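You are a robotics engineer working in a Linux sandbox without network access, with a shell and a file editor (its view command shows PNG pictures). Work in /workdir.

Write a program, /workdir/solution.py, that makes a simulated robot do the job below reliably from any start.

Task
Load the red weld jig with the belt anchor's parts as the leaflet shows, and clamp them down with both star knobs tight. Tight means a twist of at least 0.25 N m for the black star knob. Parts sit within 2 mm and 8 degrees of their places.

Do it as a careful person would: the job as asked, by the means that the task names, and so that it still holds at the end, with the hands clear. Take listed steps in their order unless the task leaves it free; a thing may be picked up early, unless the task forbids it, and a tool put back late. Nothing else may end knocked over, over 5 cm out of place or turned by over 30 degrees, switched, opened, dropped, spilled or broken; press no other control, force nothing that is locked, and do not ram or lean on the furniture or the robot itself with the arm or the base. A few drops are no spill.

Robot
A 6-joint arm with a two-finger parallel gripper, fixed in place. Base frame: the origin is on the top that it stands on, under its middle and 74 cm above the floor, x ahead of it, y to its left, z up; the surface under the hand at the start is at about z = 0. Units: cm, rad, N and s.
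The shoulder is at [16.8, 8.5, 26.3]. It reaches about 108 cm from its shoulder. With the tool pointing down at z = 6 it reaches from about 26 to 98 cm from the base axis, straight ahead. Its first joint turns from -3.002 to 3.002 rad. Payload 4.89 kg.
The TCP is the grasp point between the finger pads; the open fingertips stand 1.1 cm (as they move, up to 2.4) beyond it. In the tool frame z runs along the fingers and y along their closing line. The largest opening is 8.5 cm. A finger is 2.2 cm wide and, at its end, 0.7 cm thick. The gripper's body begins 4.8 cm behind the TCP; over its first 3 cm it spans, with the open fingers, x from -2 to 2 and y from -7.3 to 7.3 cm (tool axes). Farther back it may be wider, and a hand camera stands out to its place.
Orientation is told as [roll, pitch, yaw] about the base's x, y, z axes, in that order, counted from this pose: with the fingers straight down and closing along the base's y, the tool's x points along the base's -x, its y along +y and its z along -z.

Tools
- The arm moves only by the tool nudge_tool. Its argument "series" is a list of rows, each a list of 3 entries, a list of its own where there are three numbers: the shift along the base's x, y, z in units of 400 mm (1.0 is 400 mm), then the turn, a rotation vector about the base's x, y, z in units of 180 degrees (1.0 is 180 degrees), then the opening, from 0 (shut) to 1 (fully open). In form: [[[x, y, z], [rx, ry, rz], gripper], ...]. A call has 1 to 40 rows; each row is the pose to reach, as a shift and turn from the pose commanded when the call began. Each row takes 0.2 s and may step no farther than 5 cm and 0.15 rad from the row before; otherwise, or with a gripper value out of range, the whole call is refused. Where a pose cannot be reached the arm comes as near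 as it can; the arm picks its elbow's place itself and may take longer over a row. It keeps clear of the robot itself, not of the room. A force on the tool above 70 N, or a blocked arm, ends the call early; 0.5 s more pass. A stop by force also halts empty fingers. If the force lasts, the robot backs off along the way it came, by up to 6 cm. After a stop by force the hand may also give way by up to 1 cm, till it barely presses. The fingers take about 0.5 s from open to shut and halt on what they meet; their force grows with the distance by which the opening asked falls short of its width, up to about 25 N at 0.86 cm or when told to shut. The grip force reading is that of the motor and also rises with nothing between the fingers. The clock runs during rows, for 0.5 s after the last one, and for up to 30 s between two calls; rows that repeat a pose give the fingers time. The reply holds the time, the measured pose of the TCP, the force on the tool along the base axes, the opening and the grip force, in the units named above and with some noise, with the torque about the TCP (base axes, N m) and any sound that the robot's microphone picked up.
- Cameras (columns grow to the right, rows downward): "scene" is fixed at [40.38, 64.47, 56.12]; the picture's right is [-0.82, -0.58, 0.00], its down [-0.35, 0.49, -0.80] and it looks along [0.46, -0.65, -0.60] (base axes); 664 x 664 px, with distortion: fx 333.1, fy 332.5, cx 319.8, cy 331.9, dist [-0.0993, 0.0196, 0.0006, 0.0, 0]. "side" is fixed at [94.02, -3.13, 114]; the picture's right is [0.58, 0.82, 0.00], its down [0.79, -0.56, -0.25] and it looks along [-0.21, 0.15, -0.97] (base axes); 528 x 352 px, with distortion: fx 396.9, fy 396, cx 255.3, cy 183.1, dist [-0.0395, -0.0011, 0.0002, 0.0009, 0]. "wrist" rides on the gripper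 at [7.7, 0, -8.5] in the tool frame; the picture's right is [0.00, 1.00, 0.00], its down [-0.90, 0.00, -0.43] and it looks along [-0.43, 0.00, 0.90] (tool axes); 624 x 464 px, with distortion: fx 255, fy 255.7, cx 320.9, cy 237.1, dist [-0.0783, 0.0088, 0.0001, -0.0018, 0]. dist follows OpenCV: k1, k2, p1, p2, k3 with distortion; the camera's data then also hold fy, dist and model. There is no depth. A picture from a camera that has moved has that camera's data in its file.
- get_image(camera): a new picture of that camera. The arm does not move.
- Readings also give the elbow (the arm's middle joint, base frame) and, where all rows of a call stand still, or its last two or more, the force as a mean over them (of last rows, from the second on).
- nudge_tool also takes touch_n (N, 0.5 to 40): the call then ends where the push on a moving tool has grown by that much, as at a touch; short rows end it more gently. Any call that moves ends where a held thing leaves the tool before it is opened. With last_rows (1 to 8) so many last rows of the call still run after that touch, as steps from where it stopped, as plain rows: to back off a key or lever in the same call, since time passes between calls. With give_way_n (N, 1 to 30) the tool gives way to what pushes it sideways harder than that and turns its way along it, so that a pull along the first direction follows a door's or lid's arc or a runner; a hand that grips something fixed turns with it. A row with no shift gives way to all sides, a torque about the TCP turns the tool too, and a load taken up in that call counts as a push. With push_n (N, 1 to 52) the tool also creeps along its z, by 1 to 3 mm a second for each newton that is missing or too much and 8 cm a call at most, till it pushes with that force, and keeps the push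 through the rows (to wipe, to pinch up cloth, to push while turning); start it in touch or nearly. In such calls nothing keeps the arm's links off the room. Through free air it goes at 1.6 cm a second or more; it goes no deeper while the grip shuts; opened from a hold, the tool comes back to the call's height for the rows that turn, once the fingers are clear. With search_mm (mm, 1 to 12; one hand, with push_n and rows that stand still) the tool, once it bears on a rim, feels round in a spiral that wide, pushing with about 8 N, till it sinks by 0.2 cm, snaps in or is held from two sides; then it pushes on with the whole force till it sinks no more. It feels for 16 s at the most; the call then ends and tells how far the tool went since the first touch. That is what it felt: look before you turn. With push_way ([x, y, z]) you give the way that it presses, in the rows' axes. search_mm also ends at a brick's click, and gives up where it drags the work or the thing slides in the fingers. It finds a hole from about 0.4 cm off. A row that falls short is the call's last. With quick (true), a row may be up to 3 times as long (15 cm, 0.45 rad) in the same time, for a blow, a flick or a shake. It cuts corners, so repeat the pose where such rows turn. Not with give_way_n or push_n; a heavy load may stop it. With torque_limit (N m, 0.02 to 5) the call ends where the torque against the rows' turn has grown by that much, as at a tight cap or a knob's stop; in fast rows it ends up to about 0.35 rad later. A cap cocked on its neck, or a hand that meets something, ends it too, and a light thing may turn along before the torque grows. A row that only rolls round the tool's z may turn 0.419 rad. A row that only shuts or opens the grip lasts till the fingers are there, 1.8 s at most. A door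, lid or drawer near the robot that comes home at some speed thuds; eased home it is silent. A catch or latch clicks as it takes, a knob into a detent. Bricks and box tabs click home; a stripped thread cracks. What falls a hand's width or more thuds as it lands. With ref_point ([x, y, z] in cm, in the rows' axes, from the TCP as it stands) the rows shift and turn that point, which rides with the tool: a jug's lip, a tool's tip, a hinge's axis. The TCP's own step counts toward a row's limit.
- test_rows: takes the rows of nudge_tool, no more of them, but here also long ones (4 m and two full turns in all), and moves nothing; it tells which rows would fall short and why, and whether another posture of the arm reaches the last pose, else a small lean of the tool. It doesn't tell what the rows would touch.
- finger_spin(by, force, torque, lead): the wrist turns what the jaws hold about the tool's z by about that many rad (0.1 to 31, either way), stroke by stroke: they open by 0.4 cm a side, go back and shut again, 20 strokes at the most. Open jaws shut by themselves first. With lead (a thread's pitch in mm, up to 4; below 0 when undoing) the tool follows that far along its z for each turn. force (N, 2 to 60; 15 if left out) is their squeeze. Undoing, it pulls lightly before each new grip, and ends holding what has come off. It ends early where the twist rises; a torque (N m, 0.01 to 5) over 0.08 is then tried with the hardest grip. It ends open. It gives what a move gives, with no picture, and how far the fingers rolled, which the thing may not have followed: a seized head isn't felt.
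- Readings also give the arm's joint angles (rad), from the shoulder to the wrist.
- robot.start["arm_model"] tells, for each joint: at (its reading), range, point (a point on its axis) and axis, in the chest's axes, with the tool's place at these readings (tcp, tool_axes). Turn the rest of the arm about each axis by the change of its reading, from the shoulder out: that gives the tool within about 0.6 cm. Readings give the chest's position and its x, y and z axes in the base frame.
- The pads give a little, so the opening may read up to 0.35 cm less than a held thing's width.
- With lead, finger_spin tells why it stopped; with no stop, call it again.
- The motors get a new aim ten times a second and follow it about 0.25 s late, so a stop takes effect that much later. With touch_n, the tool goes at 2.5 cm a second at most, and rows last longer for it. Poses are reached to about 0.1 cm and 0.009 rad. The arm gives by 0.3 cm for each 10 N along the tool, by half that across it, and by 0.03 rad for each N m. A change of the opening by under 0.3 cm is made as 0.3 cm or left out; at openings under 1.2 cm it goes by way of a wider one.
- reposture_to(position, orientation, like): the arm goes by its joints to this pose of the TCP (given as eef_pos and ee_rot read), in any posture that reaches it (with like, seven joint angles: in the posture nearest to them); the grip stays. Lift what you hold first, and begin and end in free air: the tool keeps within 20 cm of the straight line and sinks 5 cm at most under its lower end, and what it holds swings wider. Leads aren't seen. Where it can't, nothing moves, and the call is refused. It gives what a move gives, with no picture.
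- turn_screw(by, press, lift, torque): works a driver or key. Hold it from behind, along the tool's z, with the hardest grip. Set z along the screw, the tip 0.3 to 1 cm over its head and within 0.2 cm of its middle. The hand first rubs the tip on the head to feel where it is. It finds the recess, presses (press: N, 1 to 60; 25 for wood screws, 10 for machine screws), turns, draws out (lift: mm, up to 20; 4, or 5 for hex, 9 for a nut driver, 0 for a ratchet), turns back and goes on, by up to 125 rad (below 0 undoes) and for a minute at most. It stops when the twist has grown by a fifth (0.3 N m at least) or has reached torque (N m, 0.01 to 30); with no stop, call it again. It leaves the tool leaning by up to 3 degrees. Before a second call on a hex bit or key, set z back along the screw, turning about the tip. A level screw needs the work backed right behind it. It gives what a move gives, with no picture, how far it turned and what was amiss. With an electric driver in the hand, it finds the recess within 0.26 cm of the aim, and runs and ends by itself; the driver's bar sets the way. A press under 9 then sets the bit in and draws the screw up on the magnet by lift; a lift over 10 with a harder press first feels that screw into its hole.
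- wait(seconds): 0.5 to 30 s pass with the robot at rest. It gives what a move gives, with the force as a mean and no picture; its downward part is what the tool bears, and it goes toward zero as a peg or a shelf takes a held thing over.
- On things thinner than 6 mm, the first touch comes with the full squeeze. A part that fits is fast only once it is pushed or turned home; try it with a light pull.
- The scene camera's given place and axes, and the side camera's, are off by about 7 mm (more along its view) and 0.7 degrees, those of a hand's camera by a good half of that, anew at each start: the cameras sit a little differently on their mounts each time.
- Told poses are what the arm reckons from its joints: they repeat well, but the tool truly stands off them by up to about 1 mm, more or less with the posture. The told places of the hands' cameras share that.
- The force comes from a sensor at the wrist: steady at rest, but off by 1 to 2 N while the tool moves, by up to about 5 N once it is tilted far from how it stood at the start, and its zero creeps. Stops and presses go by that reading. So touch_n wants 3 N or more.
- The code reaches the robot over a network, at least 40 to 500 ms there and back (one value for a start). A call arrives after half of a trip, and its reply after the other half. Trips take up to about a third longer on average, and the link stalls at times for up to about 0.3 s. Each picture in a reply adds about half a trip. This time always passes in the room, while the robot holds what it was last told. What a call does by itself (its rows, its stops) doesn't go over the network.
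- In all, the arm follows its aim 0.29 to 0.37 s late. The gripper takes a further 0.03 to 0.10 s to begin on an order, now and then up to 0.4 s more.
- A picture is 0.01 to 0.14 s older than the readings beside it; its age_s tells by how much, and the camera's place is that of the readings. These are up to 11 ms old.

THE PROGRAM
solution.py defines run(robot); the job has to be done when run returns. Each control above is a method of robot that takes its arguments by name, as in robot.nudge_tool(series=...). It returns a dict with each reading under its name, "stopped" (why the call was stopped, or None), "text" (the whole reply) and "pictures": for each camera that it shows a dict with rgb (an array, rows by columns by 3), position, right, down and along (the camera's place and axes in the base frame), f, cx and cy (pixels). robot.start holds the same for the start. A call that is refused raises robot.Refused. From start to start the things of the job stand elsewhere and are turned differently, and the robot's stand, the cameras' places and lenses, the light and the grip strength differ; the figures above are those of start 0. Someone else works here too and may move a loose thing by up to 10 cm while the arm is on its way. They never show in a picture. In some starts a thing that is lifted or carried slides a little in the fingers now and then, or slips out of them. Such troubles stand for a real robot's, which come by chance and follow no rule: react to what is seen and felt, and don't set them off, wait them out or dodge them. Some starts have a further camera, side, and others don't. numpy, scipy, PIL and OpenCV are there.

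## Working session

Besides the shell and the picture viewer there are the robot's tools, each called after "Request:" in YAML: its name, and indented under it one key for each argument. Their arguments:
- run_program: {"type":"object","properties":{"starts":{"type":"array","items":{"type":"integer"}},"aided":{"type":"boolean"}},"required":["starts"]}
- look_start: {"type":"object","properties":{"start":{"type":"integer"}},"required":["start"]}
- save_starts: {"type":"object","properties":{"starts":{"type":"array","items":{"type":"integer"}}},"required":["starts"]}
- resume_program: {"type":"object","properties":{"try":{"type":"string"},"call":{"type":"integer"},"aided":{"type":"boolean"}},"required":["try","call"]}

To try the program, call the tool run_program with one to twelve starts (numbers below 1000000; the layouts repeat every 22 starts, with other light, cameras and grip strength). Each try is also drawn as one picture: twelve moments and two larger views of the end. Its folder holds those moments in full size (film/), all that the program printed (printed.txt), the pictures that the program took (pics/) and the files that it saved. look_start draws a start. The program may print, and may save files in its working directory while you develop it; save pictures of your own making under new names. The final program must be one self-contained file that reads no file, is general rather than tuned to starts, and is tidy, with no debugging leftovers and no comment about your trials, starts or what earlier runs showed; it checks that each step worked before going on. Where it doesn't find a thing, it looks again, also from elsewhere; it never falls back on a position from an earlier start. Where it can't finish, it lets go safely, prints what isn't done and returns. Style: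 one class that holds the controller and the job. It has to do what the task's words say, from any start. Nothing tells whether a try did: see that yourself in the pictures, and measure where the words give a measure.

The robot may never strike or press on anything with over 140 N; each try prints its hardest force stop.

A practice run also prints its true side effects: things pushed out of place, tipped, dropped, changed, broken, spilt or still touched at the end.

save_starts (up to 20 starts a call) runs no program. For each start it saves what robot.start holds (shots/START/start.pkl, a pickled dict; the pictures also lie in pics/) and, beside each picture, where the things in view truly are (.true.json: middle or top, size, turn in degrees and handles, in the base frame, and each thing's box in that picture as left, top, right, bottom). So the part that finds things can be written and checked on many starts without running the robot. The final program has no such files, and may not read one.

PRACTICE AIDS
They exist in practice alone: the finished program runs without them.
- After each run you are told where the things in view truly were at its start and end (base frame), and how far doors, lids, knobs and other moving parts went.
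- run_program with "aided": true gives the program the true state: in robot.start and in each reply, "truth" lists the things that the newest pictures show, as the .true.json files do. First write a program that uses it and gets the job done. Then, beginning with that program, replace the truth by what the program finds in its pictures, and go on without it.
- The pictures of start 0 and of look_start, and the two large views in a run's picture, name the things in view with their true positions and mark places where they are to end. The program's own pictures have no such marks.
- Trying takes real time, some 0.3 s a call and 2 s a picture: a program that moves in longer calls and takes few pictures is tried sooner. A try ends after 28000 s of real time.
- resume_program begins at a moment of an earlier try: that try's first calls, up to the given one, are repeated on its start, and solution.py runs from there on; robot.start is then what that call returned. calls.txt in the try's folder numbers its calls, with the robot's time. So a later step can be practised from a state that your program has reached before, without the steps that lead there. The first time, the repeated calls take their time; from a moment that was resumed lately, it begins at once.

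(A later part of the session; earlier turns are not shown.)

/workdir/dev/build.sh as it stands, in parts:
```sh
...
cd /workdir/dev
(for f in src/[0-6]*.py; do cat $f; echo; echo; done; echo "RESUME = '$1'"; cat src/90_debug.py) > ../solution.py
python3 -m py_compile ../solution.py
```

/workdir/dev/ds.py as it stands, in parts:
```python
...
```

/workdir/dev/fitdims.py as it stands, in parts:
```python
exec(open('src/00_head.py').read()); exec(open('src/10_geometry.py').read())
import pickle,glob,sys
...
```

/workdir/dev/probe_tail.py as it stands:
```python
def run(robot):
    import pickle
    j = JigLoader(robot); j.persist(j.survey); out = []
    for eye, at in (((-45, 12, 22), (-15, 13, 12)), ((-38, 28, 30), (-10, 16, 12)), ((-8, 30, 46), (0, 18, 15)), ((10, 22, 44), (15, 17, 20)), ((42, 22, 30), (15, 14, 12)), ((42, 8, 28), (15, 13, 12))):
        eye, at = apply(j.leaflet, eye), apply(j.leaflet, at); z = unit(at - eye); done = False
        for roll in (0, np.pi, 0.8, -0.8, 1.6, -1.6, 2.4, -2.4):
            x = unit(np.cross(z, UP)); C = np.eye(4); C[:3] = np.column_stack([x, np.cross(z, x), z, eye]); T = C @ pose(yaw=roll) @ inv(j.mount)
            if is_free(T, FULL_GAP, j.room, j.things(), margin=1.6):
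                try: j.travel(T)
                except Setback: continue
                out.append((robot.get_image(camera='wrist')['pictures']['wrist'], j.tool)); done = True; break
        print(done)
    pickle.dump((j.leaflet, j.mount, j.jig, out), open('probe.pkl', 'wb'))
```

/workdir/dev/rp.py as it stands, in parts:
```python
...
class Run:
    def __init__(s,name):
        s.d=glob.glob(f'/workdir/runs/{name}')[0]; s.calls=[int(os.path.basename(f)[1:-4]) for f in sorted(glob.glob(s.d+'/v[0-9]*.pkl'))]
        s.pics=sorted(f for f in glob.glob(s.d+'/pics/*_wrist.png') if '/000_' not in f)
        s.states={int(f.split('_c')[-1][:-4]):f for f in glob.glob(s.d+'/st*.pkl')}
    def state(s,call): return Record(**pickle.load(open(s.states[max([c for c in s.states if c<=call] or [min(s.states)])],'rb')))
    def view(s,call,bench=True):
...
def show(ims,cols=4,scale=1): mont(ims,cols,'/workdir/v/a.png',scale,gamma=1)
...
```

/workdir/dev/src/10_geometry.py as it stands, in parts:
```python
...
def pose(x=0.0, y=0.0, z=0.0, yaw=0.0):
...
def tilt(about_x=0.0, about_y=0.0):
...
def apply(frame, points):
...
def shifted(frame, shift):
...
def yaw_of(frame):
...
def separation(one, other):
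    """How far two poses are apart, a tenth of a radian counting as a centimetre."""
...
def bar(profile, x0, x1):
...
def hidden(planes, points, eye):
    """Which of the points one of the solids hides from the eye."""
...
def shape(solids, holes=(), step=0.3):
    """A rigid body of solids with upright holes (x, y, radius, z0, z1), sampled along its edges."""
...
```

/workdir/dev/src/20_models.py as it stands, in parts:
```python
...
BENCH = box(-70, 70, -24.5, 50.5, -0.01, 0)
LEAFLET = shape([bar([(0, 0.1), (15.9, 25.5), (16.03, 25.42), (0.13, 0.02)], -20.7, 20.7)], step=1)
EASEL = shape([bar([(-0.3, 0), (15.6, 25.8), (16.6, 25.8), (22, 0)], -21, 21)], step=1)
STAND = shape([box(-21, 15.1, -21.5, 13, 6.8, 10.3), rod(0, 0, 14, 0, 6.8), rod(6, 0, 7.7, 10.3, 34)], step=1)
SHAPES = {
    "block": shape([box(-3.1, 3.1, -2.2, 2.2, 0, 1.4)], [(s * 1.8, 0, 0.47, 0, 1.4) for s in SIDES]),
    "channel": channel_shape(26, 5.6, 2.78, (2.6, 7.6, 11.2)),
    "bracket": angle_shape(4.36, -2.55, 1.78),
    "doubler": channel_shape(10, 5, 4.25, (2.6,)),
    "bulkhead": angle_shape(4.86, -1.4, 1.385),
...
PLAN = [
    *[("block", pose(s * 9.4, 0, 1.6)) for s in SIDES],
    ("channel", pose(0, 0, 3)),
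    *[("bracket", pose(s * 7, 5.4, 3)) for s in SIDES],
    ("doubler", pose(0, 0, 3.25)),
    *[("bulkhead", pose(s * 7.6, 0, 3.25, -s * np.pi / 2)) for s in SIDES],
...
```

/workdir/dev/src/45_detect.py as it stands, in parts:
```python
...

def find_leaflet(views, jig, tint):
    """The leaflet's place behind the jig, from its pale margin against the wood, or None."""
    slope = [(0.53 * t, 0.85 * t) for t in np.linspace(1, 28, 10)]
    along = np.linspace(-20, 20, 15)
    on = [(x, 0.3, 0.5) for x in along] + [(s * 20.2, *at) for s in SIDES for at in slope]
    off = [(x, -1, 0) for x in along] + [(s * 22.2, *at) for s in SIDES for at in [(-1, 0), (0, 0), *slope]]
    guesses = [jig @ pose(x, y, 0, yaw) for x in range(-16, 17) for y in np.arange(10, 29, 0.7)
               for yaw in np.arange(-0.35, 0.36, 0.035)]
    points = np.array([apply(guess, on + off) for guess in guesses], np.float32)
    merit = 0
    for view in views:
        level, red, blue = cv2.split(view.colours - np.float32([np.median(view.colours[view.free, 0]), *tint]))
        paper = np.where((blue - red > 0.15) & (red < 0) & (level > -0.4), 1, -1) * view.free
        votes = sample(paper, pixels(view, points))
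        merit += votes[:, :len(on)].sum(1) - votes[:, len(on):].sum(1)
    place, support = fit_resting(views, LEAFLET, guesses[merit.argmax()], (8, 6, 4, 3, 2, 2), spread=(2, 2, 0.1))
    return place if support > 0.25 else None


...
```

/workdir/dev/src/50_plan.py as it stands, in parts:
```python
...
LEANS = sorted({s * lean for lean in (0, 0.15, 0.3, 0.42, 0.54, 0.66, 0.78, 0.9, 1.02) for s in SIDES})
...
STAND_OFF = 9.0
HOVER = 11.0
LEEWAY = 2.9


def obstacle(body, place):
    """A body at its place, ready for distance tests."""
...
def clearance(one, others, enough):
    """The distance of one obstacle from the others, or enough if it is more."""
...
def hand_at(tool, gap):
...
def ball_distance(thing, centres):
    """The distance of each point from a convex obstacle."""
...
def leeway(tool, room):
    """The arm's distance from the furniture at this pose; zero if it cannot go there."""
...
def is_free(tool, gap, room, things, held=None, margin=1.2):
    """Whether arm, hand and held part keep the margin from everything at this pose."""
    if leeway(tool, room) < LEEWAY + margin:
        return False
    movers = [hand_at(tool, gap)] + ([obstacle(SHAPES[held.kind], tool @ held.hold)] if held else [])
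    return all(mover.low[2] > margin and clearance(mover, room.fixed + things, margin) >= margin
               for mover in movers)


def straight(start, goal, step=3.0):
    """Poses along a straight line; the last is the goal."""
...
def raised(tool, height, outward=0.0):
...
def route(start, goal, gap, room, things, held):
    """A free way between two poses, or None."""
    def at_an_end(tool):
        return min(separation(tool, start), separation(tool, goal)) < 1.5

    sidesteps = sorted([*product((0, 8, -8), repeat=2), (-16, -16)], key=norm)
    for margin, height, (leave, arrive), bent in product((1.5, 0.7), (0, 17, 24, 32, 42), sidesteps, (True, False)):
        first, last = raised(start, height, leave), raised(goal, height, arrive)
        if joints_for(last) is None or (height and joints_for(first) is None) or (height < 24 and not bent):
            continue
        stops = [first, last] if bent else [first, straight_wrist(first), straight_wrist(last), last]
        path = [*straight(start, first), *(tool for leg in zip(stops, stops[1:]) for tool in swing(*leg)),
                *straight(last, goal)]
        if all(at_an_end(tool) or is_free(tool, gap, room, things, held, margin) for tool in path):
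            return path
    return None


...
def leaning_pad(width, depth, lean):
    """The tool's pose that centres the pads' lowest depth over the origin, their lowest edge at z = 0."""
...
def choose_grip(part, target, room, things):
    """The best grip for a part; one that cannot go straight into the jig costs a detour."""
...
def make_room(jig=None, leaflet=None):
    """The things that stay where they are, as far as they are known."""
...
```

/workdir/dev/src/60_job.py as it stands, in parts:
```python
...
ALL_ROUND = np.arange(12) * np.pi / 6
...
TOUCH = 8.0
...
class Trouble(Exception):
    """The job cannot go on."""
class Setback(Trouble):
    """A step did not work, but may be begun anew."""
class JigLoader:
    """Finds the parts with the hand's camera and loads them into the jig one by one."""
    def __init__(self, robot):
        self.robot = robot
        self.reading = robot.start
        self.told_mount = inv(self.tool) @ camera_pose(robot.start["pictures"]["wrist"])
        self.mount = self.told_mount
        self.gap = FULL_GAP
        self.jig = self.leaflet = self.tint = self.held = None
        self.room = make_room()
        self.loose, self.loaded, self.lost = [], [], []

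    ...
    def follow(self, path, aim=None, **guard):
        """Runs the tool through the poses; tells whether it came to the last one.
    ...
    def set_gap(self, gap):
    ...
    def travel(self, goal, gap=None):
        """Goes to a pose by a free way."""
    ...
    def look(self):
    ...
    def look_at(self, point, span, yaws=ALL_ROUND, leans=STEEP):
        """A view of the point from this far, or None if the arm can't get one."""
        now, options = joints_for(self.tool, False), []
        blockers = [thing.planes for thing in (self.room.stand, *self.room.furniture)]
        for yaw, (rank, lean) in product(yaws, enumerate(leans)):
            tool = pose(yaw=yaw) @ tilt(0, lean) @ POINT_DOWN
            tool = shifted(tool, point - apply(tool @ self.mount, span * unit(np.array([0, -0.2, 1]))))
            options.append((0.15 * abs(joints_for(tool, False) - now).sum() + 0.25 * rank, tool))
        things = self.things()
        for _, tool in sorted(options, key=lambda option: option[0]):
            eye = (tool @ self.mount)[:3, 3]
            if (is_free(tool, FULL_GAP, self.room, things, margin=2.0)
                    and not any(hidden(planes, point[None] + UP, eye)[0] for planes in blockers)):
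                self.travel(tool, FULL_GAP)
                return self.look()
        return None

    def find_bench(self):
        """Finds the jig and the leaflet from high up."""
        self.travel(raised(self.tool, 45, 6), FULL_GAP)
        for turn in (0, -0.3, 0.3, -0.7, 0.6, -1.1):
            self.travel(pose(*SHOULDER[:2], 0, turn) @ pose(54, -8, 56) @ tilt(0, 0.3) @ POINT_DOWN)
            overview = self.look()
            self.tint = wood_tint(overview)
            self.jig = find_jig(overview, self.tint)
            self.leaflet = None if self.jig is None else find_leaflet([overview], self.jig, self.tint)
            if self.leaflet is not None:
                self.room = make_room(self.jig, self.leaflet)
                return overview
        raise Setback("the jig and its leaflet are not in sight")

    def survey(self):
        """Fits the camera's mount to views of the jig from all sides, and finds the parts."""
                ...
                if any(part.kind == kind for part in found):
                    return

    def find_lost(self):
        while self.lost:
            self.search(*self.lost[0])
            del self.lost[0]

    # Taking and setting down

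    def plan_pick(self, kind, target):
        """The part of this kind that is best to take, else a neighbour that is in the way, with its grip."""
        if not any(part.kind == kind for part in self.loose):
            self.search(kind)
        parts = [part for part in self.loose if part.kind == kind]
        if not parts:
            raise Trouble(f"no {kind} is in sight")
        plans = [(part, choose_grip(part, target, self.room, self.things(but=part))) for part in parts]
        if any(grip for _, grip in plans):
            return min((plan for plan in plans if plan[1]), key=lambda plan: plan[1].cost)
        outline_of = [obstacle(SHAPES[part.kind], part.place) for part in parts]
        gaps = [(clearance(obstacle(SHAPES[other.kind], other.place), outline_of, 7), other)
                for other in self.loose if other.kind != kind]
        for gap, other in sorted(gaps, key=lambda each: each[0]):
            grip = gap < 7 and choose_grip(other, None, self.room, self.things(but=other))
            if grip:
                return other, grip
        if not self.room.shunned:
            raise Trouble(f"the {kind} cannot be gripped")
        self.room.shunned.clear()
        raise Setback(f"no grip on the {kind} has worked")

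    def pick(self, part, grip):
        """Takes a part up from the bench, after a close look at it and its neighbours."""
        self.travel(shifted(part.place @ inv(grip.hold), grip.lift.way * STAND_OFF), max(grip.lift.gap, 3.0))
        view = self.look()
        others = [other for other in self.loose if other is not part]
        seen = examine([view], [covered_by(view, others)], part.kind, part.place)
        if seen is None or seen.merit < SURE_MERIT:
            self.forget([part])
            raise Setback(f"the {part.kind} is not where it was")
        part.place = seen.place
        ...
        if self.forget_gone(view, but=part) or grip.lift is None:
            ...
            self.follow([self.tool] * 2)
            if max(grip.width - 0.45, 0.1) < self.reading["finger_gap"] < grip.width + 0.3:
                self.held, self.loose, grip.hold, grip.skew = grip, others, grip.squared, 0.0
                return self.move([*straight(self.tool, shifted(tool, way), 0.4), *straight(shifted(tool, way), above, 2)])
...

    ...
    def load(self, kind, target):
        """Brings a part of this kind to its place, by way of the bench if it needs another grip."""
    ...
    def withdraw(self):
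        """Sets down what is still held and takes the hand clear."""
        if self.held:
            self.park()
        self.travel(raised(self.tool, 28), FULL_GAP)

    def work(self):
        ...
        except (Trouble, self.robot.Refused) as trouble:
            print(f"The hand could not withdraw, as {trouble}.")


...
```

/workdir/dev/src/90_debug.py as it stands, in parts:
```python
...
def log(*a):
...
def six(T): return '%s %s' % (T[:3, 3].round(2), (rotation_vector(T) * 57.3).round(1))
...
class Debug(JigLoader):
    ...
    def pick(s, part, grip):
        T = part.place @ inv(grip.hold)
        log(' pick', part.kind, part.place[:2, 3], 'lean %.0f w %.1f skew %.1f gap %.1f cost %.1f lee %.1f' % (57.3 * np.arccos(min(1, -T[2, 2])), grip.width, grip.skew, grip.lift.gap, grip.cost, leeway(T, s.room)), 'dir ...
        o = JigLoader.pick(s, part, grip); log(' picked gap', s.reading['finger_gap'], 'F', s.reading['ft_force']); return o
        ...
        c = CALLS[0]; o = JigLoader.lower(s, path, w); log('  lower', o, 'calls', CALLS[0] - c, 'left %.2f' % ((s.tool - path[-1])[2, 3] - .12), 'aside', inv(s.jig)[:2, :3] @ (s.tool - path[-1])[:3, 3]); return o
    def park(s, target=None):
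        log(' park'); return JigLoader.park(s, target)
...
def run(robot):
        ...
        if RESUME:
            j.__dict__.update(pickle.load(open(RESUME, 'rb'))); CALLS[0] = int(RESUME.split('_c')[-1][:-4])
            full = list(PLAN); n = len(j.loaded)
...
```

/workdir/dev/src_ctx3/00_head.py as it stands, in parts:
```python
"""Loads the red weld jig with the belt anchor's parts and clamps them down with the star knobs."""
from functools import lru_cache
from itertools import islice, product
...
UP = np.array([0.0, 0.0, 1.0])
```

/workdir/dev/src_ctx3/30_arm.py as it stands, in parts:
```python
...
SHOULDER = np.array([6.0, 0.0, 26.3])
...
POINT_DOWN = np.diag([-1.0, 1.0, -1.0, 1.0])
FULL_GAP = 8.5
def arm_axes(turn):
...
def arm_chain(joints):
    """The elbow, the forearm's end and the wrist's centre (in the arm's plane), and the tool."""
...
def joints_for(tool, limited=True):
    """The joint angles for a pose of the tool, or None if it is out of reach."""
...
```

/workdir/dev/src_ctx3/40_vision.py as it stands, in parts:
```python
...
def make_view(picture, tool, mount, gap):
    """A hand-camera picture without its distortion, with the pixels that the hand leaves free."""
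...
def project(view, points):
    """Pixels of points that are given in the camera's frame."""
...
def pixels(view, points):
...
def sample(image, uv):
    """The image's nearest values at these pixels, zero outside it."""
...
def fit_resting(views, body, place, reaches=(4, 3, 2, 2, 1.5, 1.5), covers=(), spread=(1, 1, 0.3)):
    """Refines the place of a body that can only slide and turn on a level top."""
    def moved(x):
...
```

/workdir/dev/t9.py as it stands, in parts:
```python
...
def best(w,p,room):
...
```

```bash
cd /workdir/dev && ls ../runs/022_start20/pics | tr '\n' ' '; cat > fake.py <<'E'
import json,glob,cv2,sys,numpy as np
exec(''.join(open(f).read()+'\n\n' for f in sorted(glob.glob('/workdir/dev/src/[0-6]*.py'))))
np.set_printoptions(precision=2,suppress=True,linewidth=200)
def pic(f): p=json.load(open(f[:-4]+'.json')); p['rgb']=cv2.imread(f)[...,::-1].copy(); return p
class Fake:
    class Refused(Exception): pass
    def __init__(s,d,pos):
        s.F=sorted(glob.glob(d+'/pics/*_wrist.png')); s.T=pose(*pos)@POINT_DOWN; s.start=dict(s.read(),pictures={'wrist':pic(s.F.pop(0))}); s.n=0
    def read(s): return dict(eef_pos=s.T[:3,3],ee_rot=Rotation.from_matrix((s.T@POINT_DOWN)[:3,:3]).as_euler('xyz'),finger_gap=8.5,stopped=None,text='')
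    def nudge_tool(s,series,**k):
        a,b,_=series[-1]; T=s.T.copy(); T[:3,:3]=cv2.Rodrigues(np.array(b)*np.pi)[0]@T[:3,:3]; T[:3,3]+=np.array(a)*40; s.T=T; s.n+=1
        print(s.n,len(series),T[:3,3],joints_for(T,False),'lee %.1f'%leeway(T,j.room)); return s.read()
    def get_image(s,camera): s.n+=1; return {'pictures':{'wrist':pic(s.F.pop(0))}}
j=JigLoader(Fake('/workdir/runs/022_start20',[47.09,15.51,33.74]))
try: j.survey()
except Exception as e: print(repr(e))
print(j.leaflet[:2,3],j.jig[:2,3])
E
python3 fake.py
```

```text
000_scene.json 000_scene.png 000_side.json 000_side.png 000_wrist.json 000_wrist.png 004_wrist.json 004_wrist.png 007_wrist.json 007_wrist.png 009_wrist.json 009_wrist.png 012_wrist.json 012_wrist.png 014_wrist.json 014_wrist.png 017_wrist.json 017_wrist.png 1 7 [52.7  17.63 45.  ] [ 0.09 -0.03  1.59  1.56  1.57  0.09] lee 9.6
2 11 [60. -8. 56.] [-0.35  0.35  0.8   0.87  1.67 -0.33] lee 21.5
4 19 [60.99 17.6  19.81] [ 0.08  0.34  1.84  2.18  1.57 -1.99] lee 5.4
6 11 [61.88 17.55 19.81] [ 0.07  0.35  1.82  2.17  1.57 -1.02] lee 5.3
8 15 [62.22 16.24 19.81] [0.05 0.35 1.82 2.17 1.57 0.53] lee 5.1
10 15 [60.9  15.91 19.81] [0.05 0.32 1.86 2.18 1.57 2.09] lee 5.2
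12 9 [41.58  4.74 23.6 ] [-0.06  0.05  2.05  1.67  1.84  2.61] lee 5.0
Setback('there is no free way')
[41.61 24.27] [60.46 17.5 ]
```

```bash
cd /workdir/dev && cp -r src src_ctx4 && python3 - <<'E'
s=open('src/20_models.py').read()
s=s.replace("LEAFLET = shape([bar([(0, 0.1), (15.9, 25.5), (16.03, 25.42), (0.13, 0.02)], -20.7, 20.7)], step=1)","LEAFLET = shape([bar([(0, 0.25), (15.15, 26.5), (15.4, 26.35), (0.25, 0.1)], -21, 21)], step=1)")
s=s.replace("EASEL = shape([bar([(-0.3, 0), (15.6, 25.8), (16.6, 25.8), (22, 0)], -21, 21)], step=1)","EASEL = shape([bar([(-0.2, 0), (15.1, 26.5), (15.5, 26.5), (19.3, 0)], -21, 21)], step=1)")
open('src/20_models.py','w').write(s)
s=open('src/45_detect.py').read()
s=s.replace("slope = [(0.53 * t, 0.85 * t) for t","slope = [(0.5 * t, 0.87 * t) for t").replace("(s * 20.2, *at)","(s * 20.4, *at)").replace("(s * 22.2, *at)","(s * 22.4, *at)")
open('src/45_detect.py','w').write(s)
E
cat > t12.py <<'E'
from rp import *
import os
for d in sorted(glob.glob('/workdir/runs/0*_start*')):
    if not os.path.exists(d+'/world.pkl') or not glob.glob(d+'/st00*') or len(glob.glob(d+'/v[0-9]*.pkl'))<11: continue
    name=d.split('/')[-1]; r=Run(name); st=r.state(0)
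    try: views=[r.view(c,False) for c in r.calls[:11]]
    except Exception as e: print(name,'skip'); continue
    L=st.leaflet; p,s=fit_resting(views,LEAFLET,L,(10,7,5,4,3,2,2),spread=(2,2,.1)); f=find_leaflet(views[:1],st.jig,st.tint)
    print(name,'%.2f'%s,(inv(L)@p)[:2,3].round(2),round(57.3*yaw_of(inv(L)@p),1),'first view',None if f is None else ((inv(p)@f)[:2,3].round(1),round(57.3*yaw_of(inv(p)@f),1)),flush=True)
    n=int(name.split('start')[1])%22; w=pickle.load(open(f'worlds/{n}.pkl','rb')); w['leaflet']=p; pickle.dump(w,open(f'worlds/{n}.pkl','wb'))
    if name=='013_start12':
        E=obstacle(EASEL,p); q=[0.698, 1.391, 0.489, 2.257, 1.765, 0.45]; e=arm_chain(q)[0]; left=arm_axes(q[0])[1]
        A=np.linspace(SHOULDER+13.8*left,e+13.8*left,86); dd=ball_distance(E,A); print('   contact',dd.min(),dd.argmin()/2,dd[-1],[ball_distance(E,(e+o*left)[None])[0].round(1) for o in (8,11,14,17,20)])
E
python3 t12.py
```

```text
010_start1 0.62 [-0.09 -0.11] 0.1 first view (array([ 0.2, -0. ]), np.float64(-0.2))
010_start11 0.60 [ 0.12 -0.2 ] 0.1 first view (array([ 0. , -0.1]), np.float64(-0.1))
013_start11 0.62 [ 0.13 -0.18] 0.1 first view (array([ 0. , -0.1]), np.float64(-0.1))
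013_start12 0.61 [ 0.44 -0.26] -1.1 first view (array([ 0., -0.]), np.float64(-0.1))
   contact 6.788233826331697 38.0 7.530328352072402 [np.float64(10.2), np.float64(8.5), np.float64(7.5), np.float64(7.5), np.float64(8.5)]
013_start13 0.55 [-0.41 -0.1 ] -0.0 first view (array([ 0.2, -0.1]), np.float64(-0.1))
017_start14 0.64 [ 0.19 -0.1 ] 0.0 first view (array([-0. , -0.2]), np.float64(0.2))
017_start15 0.63 [ 0.16 -0.39] -2.3 first view (array([-0.1, -0.3]), np.float64(-0.6))
017_start16 0.58 [ 0.13 -0.15] 0.2 first view (array([ 0.2, -0.1]), np.float64(0.0))
017_start17 0.62 [ 0.08 -0.15] 0.2 first view (array([ 0.2, -0.1]), np.float64(0.3))
020_start18 0.60 [ 0.5 -0.1] -0.4 first view (array([-0. , -0.2]), np.float64(-0.2))
020_start19 0.65 [ 0.64 -0.09] 0.0 first view (array([-0.2, -0. ]), np.float64(0.0))
020_start20 0.58 [-0.81 -0.13] -0.1 first view (array([ 0.1, -0. ]), np.float64(0.2))
020_start21 0.62 [ 0.18 -0.12] -0.2 first view (array([-0.1, -0. ]), np.float64(0.0))
```

```bash
cd /workdir/dev && python3 - <<'E'
def sub(f,a,b,n=1):
    s=open('src/'+f).read(); assert s.count(a)>=1,(f,a); open('src/'+f,'w').write(s.replace(a,b) if n==0 else s.replace(a,b,n))
sub('20_models.py','STAND = shape(','TOP_EDGE = pose(0, 15.27, 26.42) @ tilt(-np.pi / 6)\nSTAND = shape(')
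sub('45_detect.py','''def find_leaflet(views, jig, tint):
    """The leaflet's place behind the jig, from its pale margin against the wood, or None."""''','''def find_leaflet(view, near, tint):
    """The leaflet's place near a given one, from its pale margin against the wood, or None."""''')
sub('45_detect.py','''    guesses = [jig @ pose(x, y, 0, yaw) for x in range(-16, 17) for y in np.arange(10, 29, 0.7)
''','''    guesses = [near @ pose(x, y, 0, yaw) for x in range(-16, 17) for y in np.arange(-9.8, 10, 0.7)
''')
sub('45_detect.py','''    merit = 0
    for view in views:
        level, red, blue = cv2.split(view.colours - np.float32([np.median(view.colours[view.free, 0]), *tint]))
        paper = np.where((blue - red > 0.15) & (red < 0) & (level > -0.4), 1, -1) * view.free
        votes = sample(paper, pixels(view, points))
        merit += votes[:, :len(on)].sum(1) - votes[:, len(on):].sum(1)
    place, support = fit_resting(views, LEAFLET''','''    level, red, blue = cv2.split(view.colours - np.float32([np.median(view.colours[view.free, 0]), *tint]))
    paper = np.where((blue - red > 0.15) & (red < 0) & (level > -0.4), 1, -1) * view.free
    votes = sample(paper, pixels(view, points))
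    merit = votes[:, :len(on)].sum(1) - votes[:, len(on):].sum(1)
    place, support = fit_resting([view], LEAFLET''')
sub('50_plan.py','''    movers = [hand_at(tool, gap)] + ([obstacle(SHAPES[held.kind], tool @ held.hold)] if held else [])
''','''    movers = [hand_at(tool, gap)] + ([obstacle(SHAPES[held.kind], tool @ held.hold)] if held else [])
    margin = max(margin, 0.3)
''')
sub('50_plan.py','product((1.5, 0.7), (0, 17, 24, 32, 42), sidesteps, (True, False)):','product((1.5, 0.7, -0.4), (0, 17, 24, 32, 42), sidesteps, (True, False)):')
sub('50_plan.py','LEEWAY = 2.9\n','LEEWAY = 2.9\nEDGE_GAP = 4.5\n')
open('src/50_plan.py','a').write('''

def plan_carry(start, goal, jig, things):
    """The tool's poses that take the leaflet by its top edge from one place to another, or None."""
    back = jig[:3, 1] * ((goal - start)[:3, 3] @ jig[:3, 1])
    corner = shifted(start, back) if back @ jig[:3, 1] > 0 else shifted(goal, -back)
    places, bare = [start, *straight(start, corner, 1.0), *straight(corner, goal, 1.0)], make_room(jig)
    gaps = [clearance(obstacle(EASEL, place), bare.fixed + things, 1.0) for place in places]
    if min(gaps) < min(gaps[0], gaps[-1]) - 0.1:
        return None
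    rooms = [(place, make_room(jig, place)) for place in (start, goal, *places[3::3])]
    for along, lean, flip in sorted(product((0, -4, 4), LEANS, (0, np.pi)), key=lambda each: abs(each[0]) + 4 * abs(each[1])):
        hold = TOP_EDGE @ pose(along, 0, -2, flip) @ leaning_pad(0.3, 2, lean)
        if (clearance(hand_at(hold, 0.3), [obstacle(LEAFLET, np.eye(4))], 0.1) > -0.05
                and all(is_free(place @ hold @ pose(0, 0, -STAND_OFF), EDGE_GAP, room, things) for place, room in rooms[:2])
                and all(is_free(place @ hold, EDGE_GAP, bare, things) and leeway(place @ hold, room) > LEEWAY + 0.5
                        for place, room in rooms)):
            return [place @ hold for place in places]
    return None


def leaflet_places(leaflet, jig, tools, things):
    """Free places for the leaflet that leave room for the first of these tool poses; best, for the others too."""
    hands, rated = [hand_at(tool, FULL_GAP) for tool in tools], []
    others = make_room(jig).fixed + things
    for shift in product(range(-36, 37, 4), (0, 3, 6, 9, 12)):
        place = shifted(leaflet, jig[:3, :2] @ shift)
        room, easel = make_room(jig, place), obstacle(EASEL, place)
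        if any(shift) and abs((inv(jig) @ place)[0, 3]) < 45 and clearance(easel, others, 2.0) >= 2.0:
            spare = np.array([min(leeway(tool, room) - LEEWAY, clearance(hand, [easel], 4.0))
                              for tool, hand in zip(tools, hands)])
            if spare[0] > 0.8:
                rated.append((np.maximum(3.5 - spare, 0).sum() + 0.08 * norm(shift), place))
    return [place for _, place in sorted(rated, key=lambda each: each[0])]
''')
J='60_job.py'
sub(J,'self.jig = self.leaflet = self.tint = self.held = None','self.jig = self.leaflet = self.leaflet_home = self.tint = self.held = None')
sub(J,'''        for _, tool in sorted(options, key=lambda option: option[0]):
            eye = (tool @ self.mount)[:3, 3]
            if (is_free(tool, FULL_GAP, self.room, things, margin=2.0)
                    and not any(hidden(planes, point[None] + UP, eye)[0] for planes in blockers)):
                self.travel(tool, FULL_GAP)
                return self.look()
        return None
''','''        free = (tool for _, tool in sorted(options, key=lambda option: option[0])
                if is_free(tool, FULL_GAP, self.room, things, margin=2.0)
                and not any(hidden(planes, point[None] + UP, (tool @ self.mount)[:3, 3])[0] for planes in blockers))
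        for tool in islice(free, 3):
            with suppress(Setback):
                self.travel(tool, FULL_GAP)
                return self.look()
        return None
''')
sub(J,'''        self.travel(raised(self.tool, 45, 6), FULL_GAP)
        for turn in''','''        self.room.shunned.clear()
        self.travel(raised(self.tool, 45, 6), FULL_GAP)
        for turn in''')
sub(J,'find_leaflet([overview], self.jig, self.tint)','find_leaflet(overview, self.jig @ pose(0, 19), self.tint)')
sub(J,'''    # Taking and setting down
''','''    # The leaflet, where it stands in the arm's way

    def sight_leaflet(self):
        """Finds the leaflet anew, near the place where it should be."""
        for yaws in (ALL_ROUND, *np.split(ALL_ROUND, 4)):
            view = self.look_at(apply(self.leaflet, [0, 0, 6]), 44, yaws)
            place = view and find_leaflet(view, self.leaflet, self.tint)
            if place is not None:
                self.leaflet, self.room = place, make_room(self.jig, place)
                return
        raise Setback("the leaflet is not in sight")

    def carry_leaflet(self, goals):
        """Pinches the leaflet's top edge and carries it, just off the bench, to the first goal that it can go to."""
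        path = next(filter(None, (plan_carry(self.leaflet, goal, self.jig, self.things()) for goal in goals)), None)
        if path is None:
            raise Trouble("the leaflet cannot be moved")
        self.travel(path[0] @ pose(0, 0, -STAND_OFF), EDGE_GAP)
        if self.follow([*straight(self.tool, path[0], 0.5), path[0]], touch_n=TOUCH):
            self.set_gap(0.0)
            self.follow([self.tool] * 2)
            self.follow([*(shifted(tool, UP * 0.6) for tool in path), *[path[-1]] * 2], touch_n=2 * TOUCH)
            place = self.tool @ inv(path[0]) @ self.leaflet
            self.leaflet = pose(*place[:2, 3], 0, yaw_of(place))
            self.room = make_room(self.jig, self.leaflet)
            self.set_gap(EDGE_GAP)
        self.follow(straight(self.tool, self.tool @ pose(0, 0, -STAND_OFF), 1.5))
        self.sight_leaflet()

    def clear_leaflet(self, tool):
        """Moves the leaflet out of the way of a tool pose, and if it can be, of the other parts too."""
        self.sight_leaflet()
        if self.leaflet_home is None:
            self.leaflet_home = self.leaflet
        bare = make_room(self.jig)
        grips = [(part, choose_grip(part, None, bare, [])) for part in self.loose]
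        tools = [tool, *(part.place @ inv(grip.hold) for part, grip in grips if grip)]
        self.carry_leaflet(leaflet_places(self.leaflet, self.jig, tools, self.things()))

    def return_leaflet(self):
        """Puts the leaflet back if it has been moved."""
        if self.leaflet_home is not None:
            self.sight_leaflet()
            if separation(self.leaflet, self.leaflet_home) > 2:
                self.carry_leaflet([self.leaflet_home])
            if separation(self.leaflet, self.leaflet_home) > 3:
                raise Setback("the leaflet is not back in its place")

    # Taking and setting down
''')
sub(J,'''        outline_of = [obstacle(SHAPES[part.kind], part.place) for part in parts]
        gaps = [(clearance(obstacle(SHAPES[other.kind], other.place), outline_of, 7), other)
                for other in self.loose if other.kind != kind]
        for gap, other in sorted(gaps, key=lambda each: each[0]):
            grip = gap < 7 and choose_grip(other, None, self.room, self.things(but=other))
            if grip:
                return other, grip
        if not self.room.shunned:
            raise Trouble(f"the {kind} cannot be gripped")
        self.room.shunned.clear()
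        raise Setback(f"no grip on the {kind} has worked")
''','''        hemmed = [obstacle(SHAPES[part.kind], part.place) for part in parts if choose_grip(part, None, self.room, [])]
        gaps = [(clearance(obstacle(SHAPES[other.kind], other.place), hemmed, 7), other)
                for other in self.loose if other.kind != kind]
        for gap, other in sorted(gaps, key=lambda each: each[0]):
            grip = gap < 7 and choose_grip(other, None, self.room, self.things(but=other))
            if grip:
                return other, grip
        if self.room.shunned:
            self.room.shunned.clear()
            raise Setback(f"no grip on the {kind} has worked")
        for part in parts:
            grip = choose_grip(part, None, make_room(self.jig), [])
            if grip:
                self.clear_leaflet(part.place @ inv(grip.hold))
                raise Setback("the leaflet stood in the way")
        raise Trouble(f"the {kind} cannot be gripped")
''')
sub(J,'''            if max(grip.width - 0.45, 0.1) < self.reading["finger_gap"] < grip.width + 0.3:
''','''            widest = grip.lift.gap - 0.6 if grip.skew else grip.width + 0.3
            if max(grip.width - 0.45, 0.1) < self.reading["finger_gap"] < widest:
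''')
sub(J,'''        """Sets down what is still held and takes the hand clear."""
        if self.held:
            self.park()
        self.travel(raised(self.tool, 28), FULL_GAP)
''','''        """Sets down what is still held, puts the leaflet back and takes the hand clear."""
        self.room.shunned.clear()
        if self.held:
            self.park()
        self.return_leaflet()
        if self.jig is not None and not self.look_at(self.jig[:3, 3], 38):
            raise Setback("there is no free way up")
''')
sub(J,'print(f"The hand could not withdraw, as {trouble}.")','print(f"Not cleared up, as {trouble}.")')
sub('00_head.py','from functools','from contextlib import suppress\nfrom functools')
s=open('src/90_debug.py').read()
s=s.replace("    def park(s, target=None):","""    def sight_leaflet(s):
        a = s.leaflet; JigLoader.sight_leaflet(s); log('  leaflet in jig', six(inv(s.jig) @ s.leaflet), 'vs expected', six(inv(a) @ s.leaflet))
    def park(s, target=None):""").replace("j.__dict__.update(pickle.load(open(RESUME, 'rb')));","j.__dict__.update(pickle.load(open(RESUME, 'rb'))); j.room = make_room(j.jig, j.leaflet);")
open('src/90_debug.py','w').write(s)
E
cat src/00_head.py; cat > plan1.py <<'E'
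from ds import *
import time
def simulate(w,verbose=True):
    jig,leaf=w['jig'],w['leaflet']; room=make_room(jig,leaf); loose=[Record(kind=k,place=p) for k,p in w['parts']]; loaded=[]; out=[]
    for k,t in PLAN:
      for attempt in (0,1):
        T=jig@t; best=None
        for p in [p for p in loose if p.kind==k]:
            things=[obstacle(SHAPES[o.kind],o.place) for o in loose+loaded if o is not p]
            g=choose_grip(p,T,room,things)
            if best is None or (g and (best[0] is None or g.cost<best[0].cost)): best=g,p
        if best is None or best[0] or attempt: break
        bare=make_room(jig); g=choose_grip(best[1],None,bare,[])
        if not g or choose_grip(best[1],None,room,[]): break
        gs=[(p,choose_grip(p,None,bare,[])) for p in loose]; tools=[best[1].place@inv(g.hold)]+[p.place@inv(g.hold) for p,g in gs if g]
        things=[obstacle(SHAPES[o.kind],o.place) for o in loose+loaded]; P=leaflet_places(leaf,jig,tools,things)
        for i,goal in enumerate(P):
            path=plan_carry(leaf,goal,jig,things)
            if path: out.append('LEAFLET %d/%d by %s hold %s z %s'%(i,len(P),(inv(jig)[:2,:3]@(goal-leaf)[:3,3]).round(0),(inv(leaf)@path[0])[:3,3].round(1),(inv(leaf)@path[0])[:3,2].round(2))); leaf=goal; room=make_room(jig,leaf); break
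        else: out.append('LEAFLET STUCK %d'%len(P))
      if best is None: out.append(k+' absent'); continue
      g,p=best; loose=[o for o in loose if o is not p]; loaded.append(Record(kind=k,place=T)); r=np.hypot(p.place[0,3]-6,p.place[1,3])
      if g is None: out.append('%s r%.0f NONE'%(k,r))
      elif g.cost>3.5: out.append('%s r%.0f c%.1f lean%.0f w%.1f%s'%(k,r,g.cost,np.degrees(np.arccos(min(1,-(p.place@inv(g.hold))[2,2]))),g.width,'' if g.direct else ' PARK%.1f'%g.skew))
    if leaf is not w['leaflet']: out.append('RETURN %s'%(plan_carry(leaf,w['leaflet'],jig,[obstacle(SHAPES[o.kind],o.place) for o in loaded]) is not None))
    return out
if __name__=='__main__':
  for s in map(int,sys.argv[1:]):
    t=time.time(); o=simulate(pickle.load(open(f'worlds/{s}.pkl','rb'))); print(s,'%.0fs'%(time.time()-t),'; '.join(o),flush=True)
E
(python3 plan1.py 19 0 12 > o1.txt 2>&1 & python3 plan1.py 20 10 15 > o2.txt 2>&1; wait); cat o1.txt o2.txt
```

```text
"""Loads the red weld jig with the belt anchor's parts and clamps them down with the star knobs."""
from contextlib import suppress
from functools import lru_cache
from itertools import islice, product
from types import SimpleNamespace as Record

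import cv2
import numpy as np
from numpy.linalg import inv, norm
from scipy.spatial.distance import cdist
from scipy.spatial.transform import Rotation

UP = np.array([0.0, 0.0, 1.0])
19 60s LEAFLET STUCK 6; block r99 NONE; bracket r29 c5.6 lean52 w0.2 PARK-1.0; bulkhead r42 c5.0 lean52 w0.2 PARK0.6; nut r55 c4.8 lean17 w1.9; LEAFLET STUCK 13; nut r100 NONE; LEAFLET STUCK 9; nut r95 NONE; knob r18 c6.7 lean58 w3.7 PARK0.6; LEAFLET STUCK 8; knob r101 NONE
0 54s LEAFLET STUCK 14; bracket r101 NONE; nut r22 c4.0 lean31 w1.9 PARK-0.4; knob r95 c3.6 lean38 w3.7 PARK0.0
12 40s plate r100 c6.3 lean38 w0.2 PARK-1.0
20 119s bulkhead r41 c4.6 lean31 w0.2 PARK0.8; LEAFLET STUCK 15; bulkhead r96 NONE; LEAFLET STUCK 12; nut r103 NONE; LEAFLET STUCK 10; nut r103 NONE; LEAFLET STUCK 36; strap r88 NONE; knob r54 c4.3 lean58 w3.7 PARK0.0
10 68s LEAFLET STUCK 0; block r97 NONE
15 22s nut r63 c4.0 lean0 w1.9 PARK-0.6
```

```bash
cd /workdir/dev && cat > t13.py <<'E'
from ds import *
np.set_printoptions(precision=1,suppress=True,linewidth=200)
for s in (19,20,0,10):
    w=pickle.load(open(f'worlds/{s}.pkl','rb')); jig,leaf=w['jig'],w['leaflet']; bare=make_room(jig); print(s,'shoulder in jig',apply(inv(jig),SHOULDER),[(k,(inv(jig)@p)[:2,3]) for k,p in w['parts'] if (inv(jig)@p)[1,3]>9])
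    for dx,dy in ((0,0),(20,0)):
      place=shifted(leaf,jig[:3,:2]@(dx,dy)); room=make_room(jig,place)
      for along in (0,):
        for lean in (-0.78,-0.54,-0.3,0,0.3,0.54,0.78):
          o=[]
          for flip in (0,np.pi):
            hold=TOP_EDGE@pose(along,0,-2,flip)@leaning_pad(0.3,2,lean*(1 if flip==0 else -1)); t=place@hold; so=t@pose(0,0,-9)
            o.append('lee %.1f/%.1f so %.1f free %d%d hand %.2f'%(leeway(t,bare),leeway(t,room),leeway(so,room),is_free(t,4.5,bare,[]),is_free(so,4.5,room,[]),clearance(hand_at(hold,0.3),[obstacle(LEAFLET,np.eye(4))],0.1)))
          print('  ',dx,lean,hold[:3,2],joints_for(t,False),*o,sep=' | ')
    if s==20: break
E
python3 t13.py
```

```text
19 shoulder in jig [-50.6  26.3  26.3] [('knob', array([-39.7,  12.4])), ('bulkhead', array([37.2, 22.9]))]
   | 0 | -0.78 | [ 0.7 -0.4 -0.6] | [ 0.5 -0.2  2.8  3.5  1.5  2.4] | lee 0.0/0.0 so 0.0 free 00 hand -0.89 | lee 0.0/0.0 so 0.0 free 00 hand 0.00
   | 0 | -0.54 | [ 0.5 -0.4 -0.7] | [ 0.6 -0.3  2.7  3.1  1.8  2.6] | lee 0.0/0.0 so -11.5 free 00 hand 0.00 | lee 0.0/0.0 so -11.5 free 00 hand 0.00
   | 0 | -0.3 | [ 0.3 -0.5 -0.8] | [ 0.7 -0.2  2.5  2.7  2.   2.7] | lee 0.9/0.9 so -7.7 free 00 hand 0.00 | lee 0.9/0.9 so -7.7 free 00 hand 0.00
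   | 0 | 0 | [ 0.  -0.5 -0.9] | [ 0.8 -0.1  2.3  2.3  2.1  2.9] | lee 2.3/2.3 so -0.3 free 00 hand 0.00 | lee 2.3/2.3 so 0.0 free 00 hand 0.00
   | 0 | 0.3 | [-0.3 -0.5 -0.8] | [ 0.8  0.   2.1  1.8  2.1 -3.1] | lee 2.2/2.2 so -1.5 free 00 hand 0.00 | lee 0.0/0.0 so 0.0 free 00 hand 0.00
   | 0 | 0.54 | [-0.5 -0.4 -0.7] | [ 0.8  0.2  1.9  1.5  2.1 -3. ] | lee 2.1/2.1 so -1.3 free 00 hand 0.00 | lee 0.0/0.0 so -1.3 free 00 hand 0.00
   | 0 | 0.78 | [-0.7 -0.4 -0.6] | [ 0.8  0.3  1.7  1.2  2.1 -2.9] | lee 2.2/2.2 so 0.2 free 00 hand 0.00 | lee 2.2/2.2 so 0.2 free 00 hand -0.89
   | 20 | -0.78 | [ 0.7 -0.4 -0.6] | [0.6 0.3 2.3 3.5 1.7 2.5] | lee 4.3/4.3 so 2.4 free 10 hand -0.89 | lee 4.3/4.3 so 2.4 free 10 hand 0.00
   | 20 | -0.54 | [ 0.5 -0.4 -0.7] | [0.7 0.2 2.2 3.1 1.9 2.6] | lee 3.1/3.1 so 2.2 free 00 hand 0.00 | lee 3.1/3.1 so 2.2 free 00 hand 0.00
   | 20 | -0.3 | [ 0.3 -0.5 -0.8] | [0.8 0.2 2.  2.7 2.  2.8] | lee 2.6/2.6 so 2.1 free 00 hand 0.00 | lee 2.6/2.6 so 2.1 free 00 hand 0.00
   | 20 | 0 | [ 0.  -0.5 -0.9] | [0.8 0.3 1.8 2.2 2.1 2.9] | lee 2.2/2.2 so -0.3 free 00 hand 0.00 | lee 2.2/2.2 so 0.0 free 00 hand 0.00
   | 20 | 0.3 | [-0.3 -0.5 -0.8] | [0.8 0.5 1.5 1.7 2.1 3.1] | lee 1.9/1.9 so -1.5 free 00 hand 0.00 | lee 0.0/0.0 so 0.0 free 00 hand 0.00
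   | 20 | 0.54 | [-0.5 -0.4 -0.7] | [ 0.8  0.6  1.2  1.3  2.1 -3. ] | lee 1.9/1.9 so -1.3 free 00 hand 0.00 | lee 0.0/0.0 so -1.3 free 00 hand 0.00
   | 20 | 0.78 | [-0.7 -0.4 -0.6] | [ 0.8  0.8  1.   1.   2.1 -2.9] | lee 2.2/2.2 so 0.2 free 00 hand 0.00 | lee 2.2/2.2 so 0.2 free 00 hand -0.89
20 shoulder in jig [-50.8  26.2  26.3] [('strap', array([-8.3, 12.3])), ('plate', array([28.5, 17.1])), ('bracket', array([38.9, 16.4])), ('tube', array([-39.7,  10.6])), ('block', array([17.9, 11. ]))]
   | 0 | -0.78 | [ 0.7 -0.4 -0.6] | [ 0.9 -0.   2.7  3.5  2.   2.8] | lee 0.0/0.0 so 0.0 free 00 hand -0.89 | lee 0.0/0.0 so 0.0 free 00 hand 0.00
   | 0 | -0.54 | [ 0.5 -0.4 -0.7] | [ 0.9 -0.1  2.5  3.   2.1  2.9] | lee 0.8/0.8 so -5.2 free 00 hand 0.00 | lee 0.8/0.8 so 0.0 free 00 hand 0.00
   | 0 | -0.3 | [ 0.3 -0.5 -0.8] | [ 0.9 -0.1  2.3  2.5  2.1  3.1] | lee -0.7/-0.7 so -4.9 free 00 hand 0.00 | lee 0.0/0.0 so 0.0 free 00 hand 0.00
   | 0 | 0 | [ 0.  -0.5 -0.9] | [ 0.9  0.   2.1  2.1  2.1 -3. ] | lee -1.5/-1.5 so -6.0 free 00 hand 0.00 | lee 0.0/0.0 so -6.0 free 00 hand 0.00
   | 0 | 0.3 | [-0.3 -0.5 -0.8] | [ 0.9  0.2  1.9  1.7  2.  -2.9] | lee -1.3/-1.3 so -5.7 free 00 hand 0.00 | lee -1.3/-1.3 so -5.7 free 00 hand 0.00
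   | 0 | 0.54 | [-0.5 -0.4 -0.7] | [ 0.9  0.3  1.7  1.4  2.  -2.8] | lee -0.2/-0.2 so -4.2 free 00 hand 0.00 | lee -0.2/-0.2 so -4.2 free 00 hand 0.00
   | 0 | 0.78 | [-0.7 -0.4 -0.6] | [ 0.8  0.4  1.5  1.1  1.9 -2.7] | lee 1.4/1.4 so -1.8 free 00 hand 0.00 | lee 1.4/1.4 so -1.8 free 00 hand -0.89
   | 20 | -0.78 | [ 0.7 -0.4 -0.6] | [0.8 0.4 2.2 3.4 1.9 2.8] | lee 1.7/1.7 so 0.1 free 00 hand -0.89 | lee 1.7/1.7 so 0.1 free 00 hand 0.00
   | 20 | -0.54 | [ 0.5 -0.4 -0.7] | [0.9 0.3 2.  2.9 2.  2.9] | lee 0.8/0.8 so -2.8 free 00 hand 0.00 | lee 0.8/0.8 so -2.8 free 00 hand 0.00
   | 20 | -0.3 | [ 0.3 -0.5 -0.8] | [0.9 0.3 1.8 2.5 2.1 3. ] | lee -0.7/-0.7 so -4.9 free 00 hand 0.00 | lee 0.0/0.0 so 0.0 free 00 hand 0.00
   | 20 | 0 | [ 0.  -0.5 -0.9] | [ 0.9  0.4  1.6  2.   2.1 -3.1] | lee -1.5/-1.5 so -6.0 free 00 hand 0.00 | lee 0.0/0.0 so 0.0 free 00 hand 0.00
   | 20 | 0.3 | [-0.3 -0.5 -0.8] | [ 0.9  0.6  1.3  1.5  2.1 -2.9] | lee -1.3/-1.3 so -5.7 free 00 hand 0.00 | lee -1.3/-1.3 so -5.7 free 00 hand 0.00
   | 20 | 0.54 | [-0.5 -0.4 -0.7] | [ 0.9  0.8  1.   1.1  2.  -2.8] | lee -0.2/-0.2 so -4.2 free 00 hand 0.00 | lee -0.2/-0.2 so -4.2 free 00 hand 0.00
   | 20 | 0.78 | [-0.7 -0.4 -0.6] | [ 0.8  0.9  0.7  0.8  1.9 -2.8] | lee 1.0/1.0 so 0.0 free 00 hand 0.00 | lee 1.0/1.0 so 0.0 free 00 hand -0.89
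```

```bash
cd /workdir/dev && cat > t14.py <<'E'
from rp import *
L,mount,jig,out=pickle.load(open('/workdir/runs/024_start14/probe.pkl','rb'))
V=[make_view(p,t,mount,8.5) for p,t in out]
def rect(v,Y,xs=np.arange(-75,75,0.125),zs=np.arange(45,-5,-0.125)):
    X_,Z_=np.meshgrid(xs,zs); P=apply(inv(v.camera)@jig,np.stack([X_,X_*0+Y,Z_],-1)); uv=project(v,P).astype(np.float32)
    return cv2.remap(v.tones,uv,None,cv2.INTER_LINEAR),(cv2.remap(v.free.astype(np.uint8),uv,None,cv2.INTER_NEAREST)>0)&(P[...,2]>1)
for Y in np.arange(46,54,0.5):
    R=[rect(v,Y,np.arange(-15,25,0.2),np.arange(35,8,-0.2)) for v in V]; o=[]
    for a,b in ((0,1),(0,2),(1,2)):
        m=R[a][1]&R[b][1]; hp=lambda I:I[...,1]-cv2.GaussianBlur(I[...,1],(0,0),6); m=cv2.erode(m.astype(np.uint8),np.ones((9,9)))>0
        o.append(np.corrcoef(hp(R[a][0])[m],hp(R[b][0])[m])[0,1].round(2) if m.sum()>100 else None)
    print(Y,*o,end=' | ')
show([np.clip(rect(v,50)[0]*150,0,255).astype(np.uint8) for v in V],1,1)
E
python3 t14.py
```

```text
46.0 0.06 0.04 -0.03 | 46.5 -0.07 -0.05 -0.16 | 47.0 -0.01 0.01 -0.05 | 47.5 -0.07 -0.02 0.15 | 48.0 0.03 -0.04 0.04 | 48.5 -0.15 -0.01 -0.06 | 49.0 -0.12 -0.06 -0.05 | 49.5 -0.03 0.14 -0.09 | 50.0 -0.07 -0.06 -0.01 | 50.5 -0.08 -0.07 0.48 | 51.0 0.91 0.92 0.97 | 51.5 -0.09 -0.08 0.33 | 52.0 -0.03 -0.02 -0.04 | 52.5 -0.08 -0.06 -0.09 | 53.0 -0.04 0.1 -0.04 | 53.5 -0.04 0.17 -0.01 | 
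```

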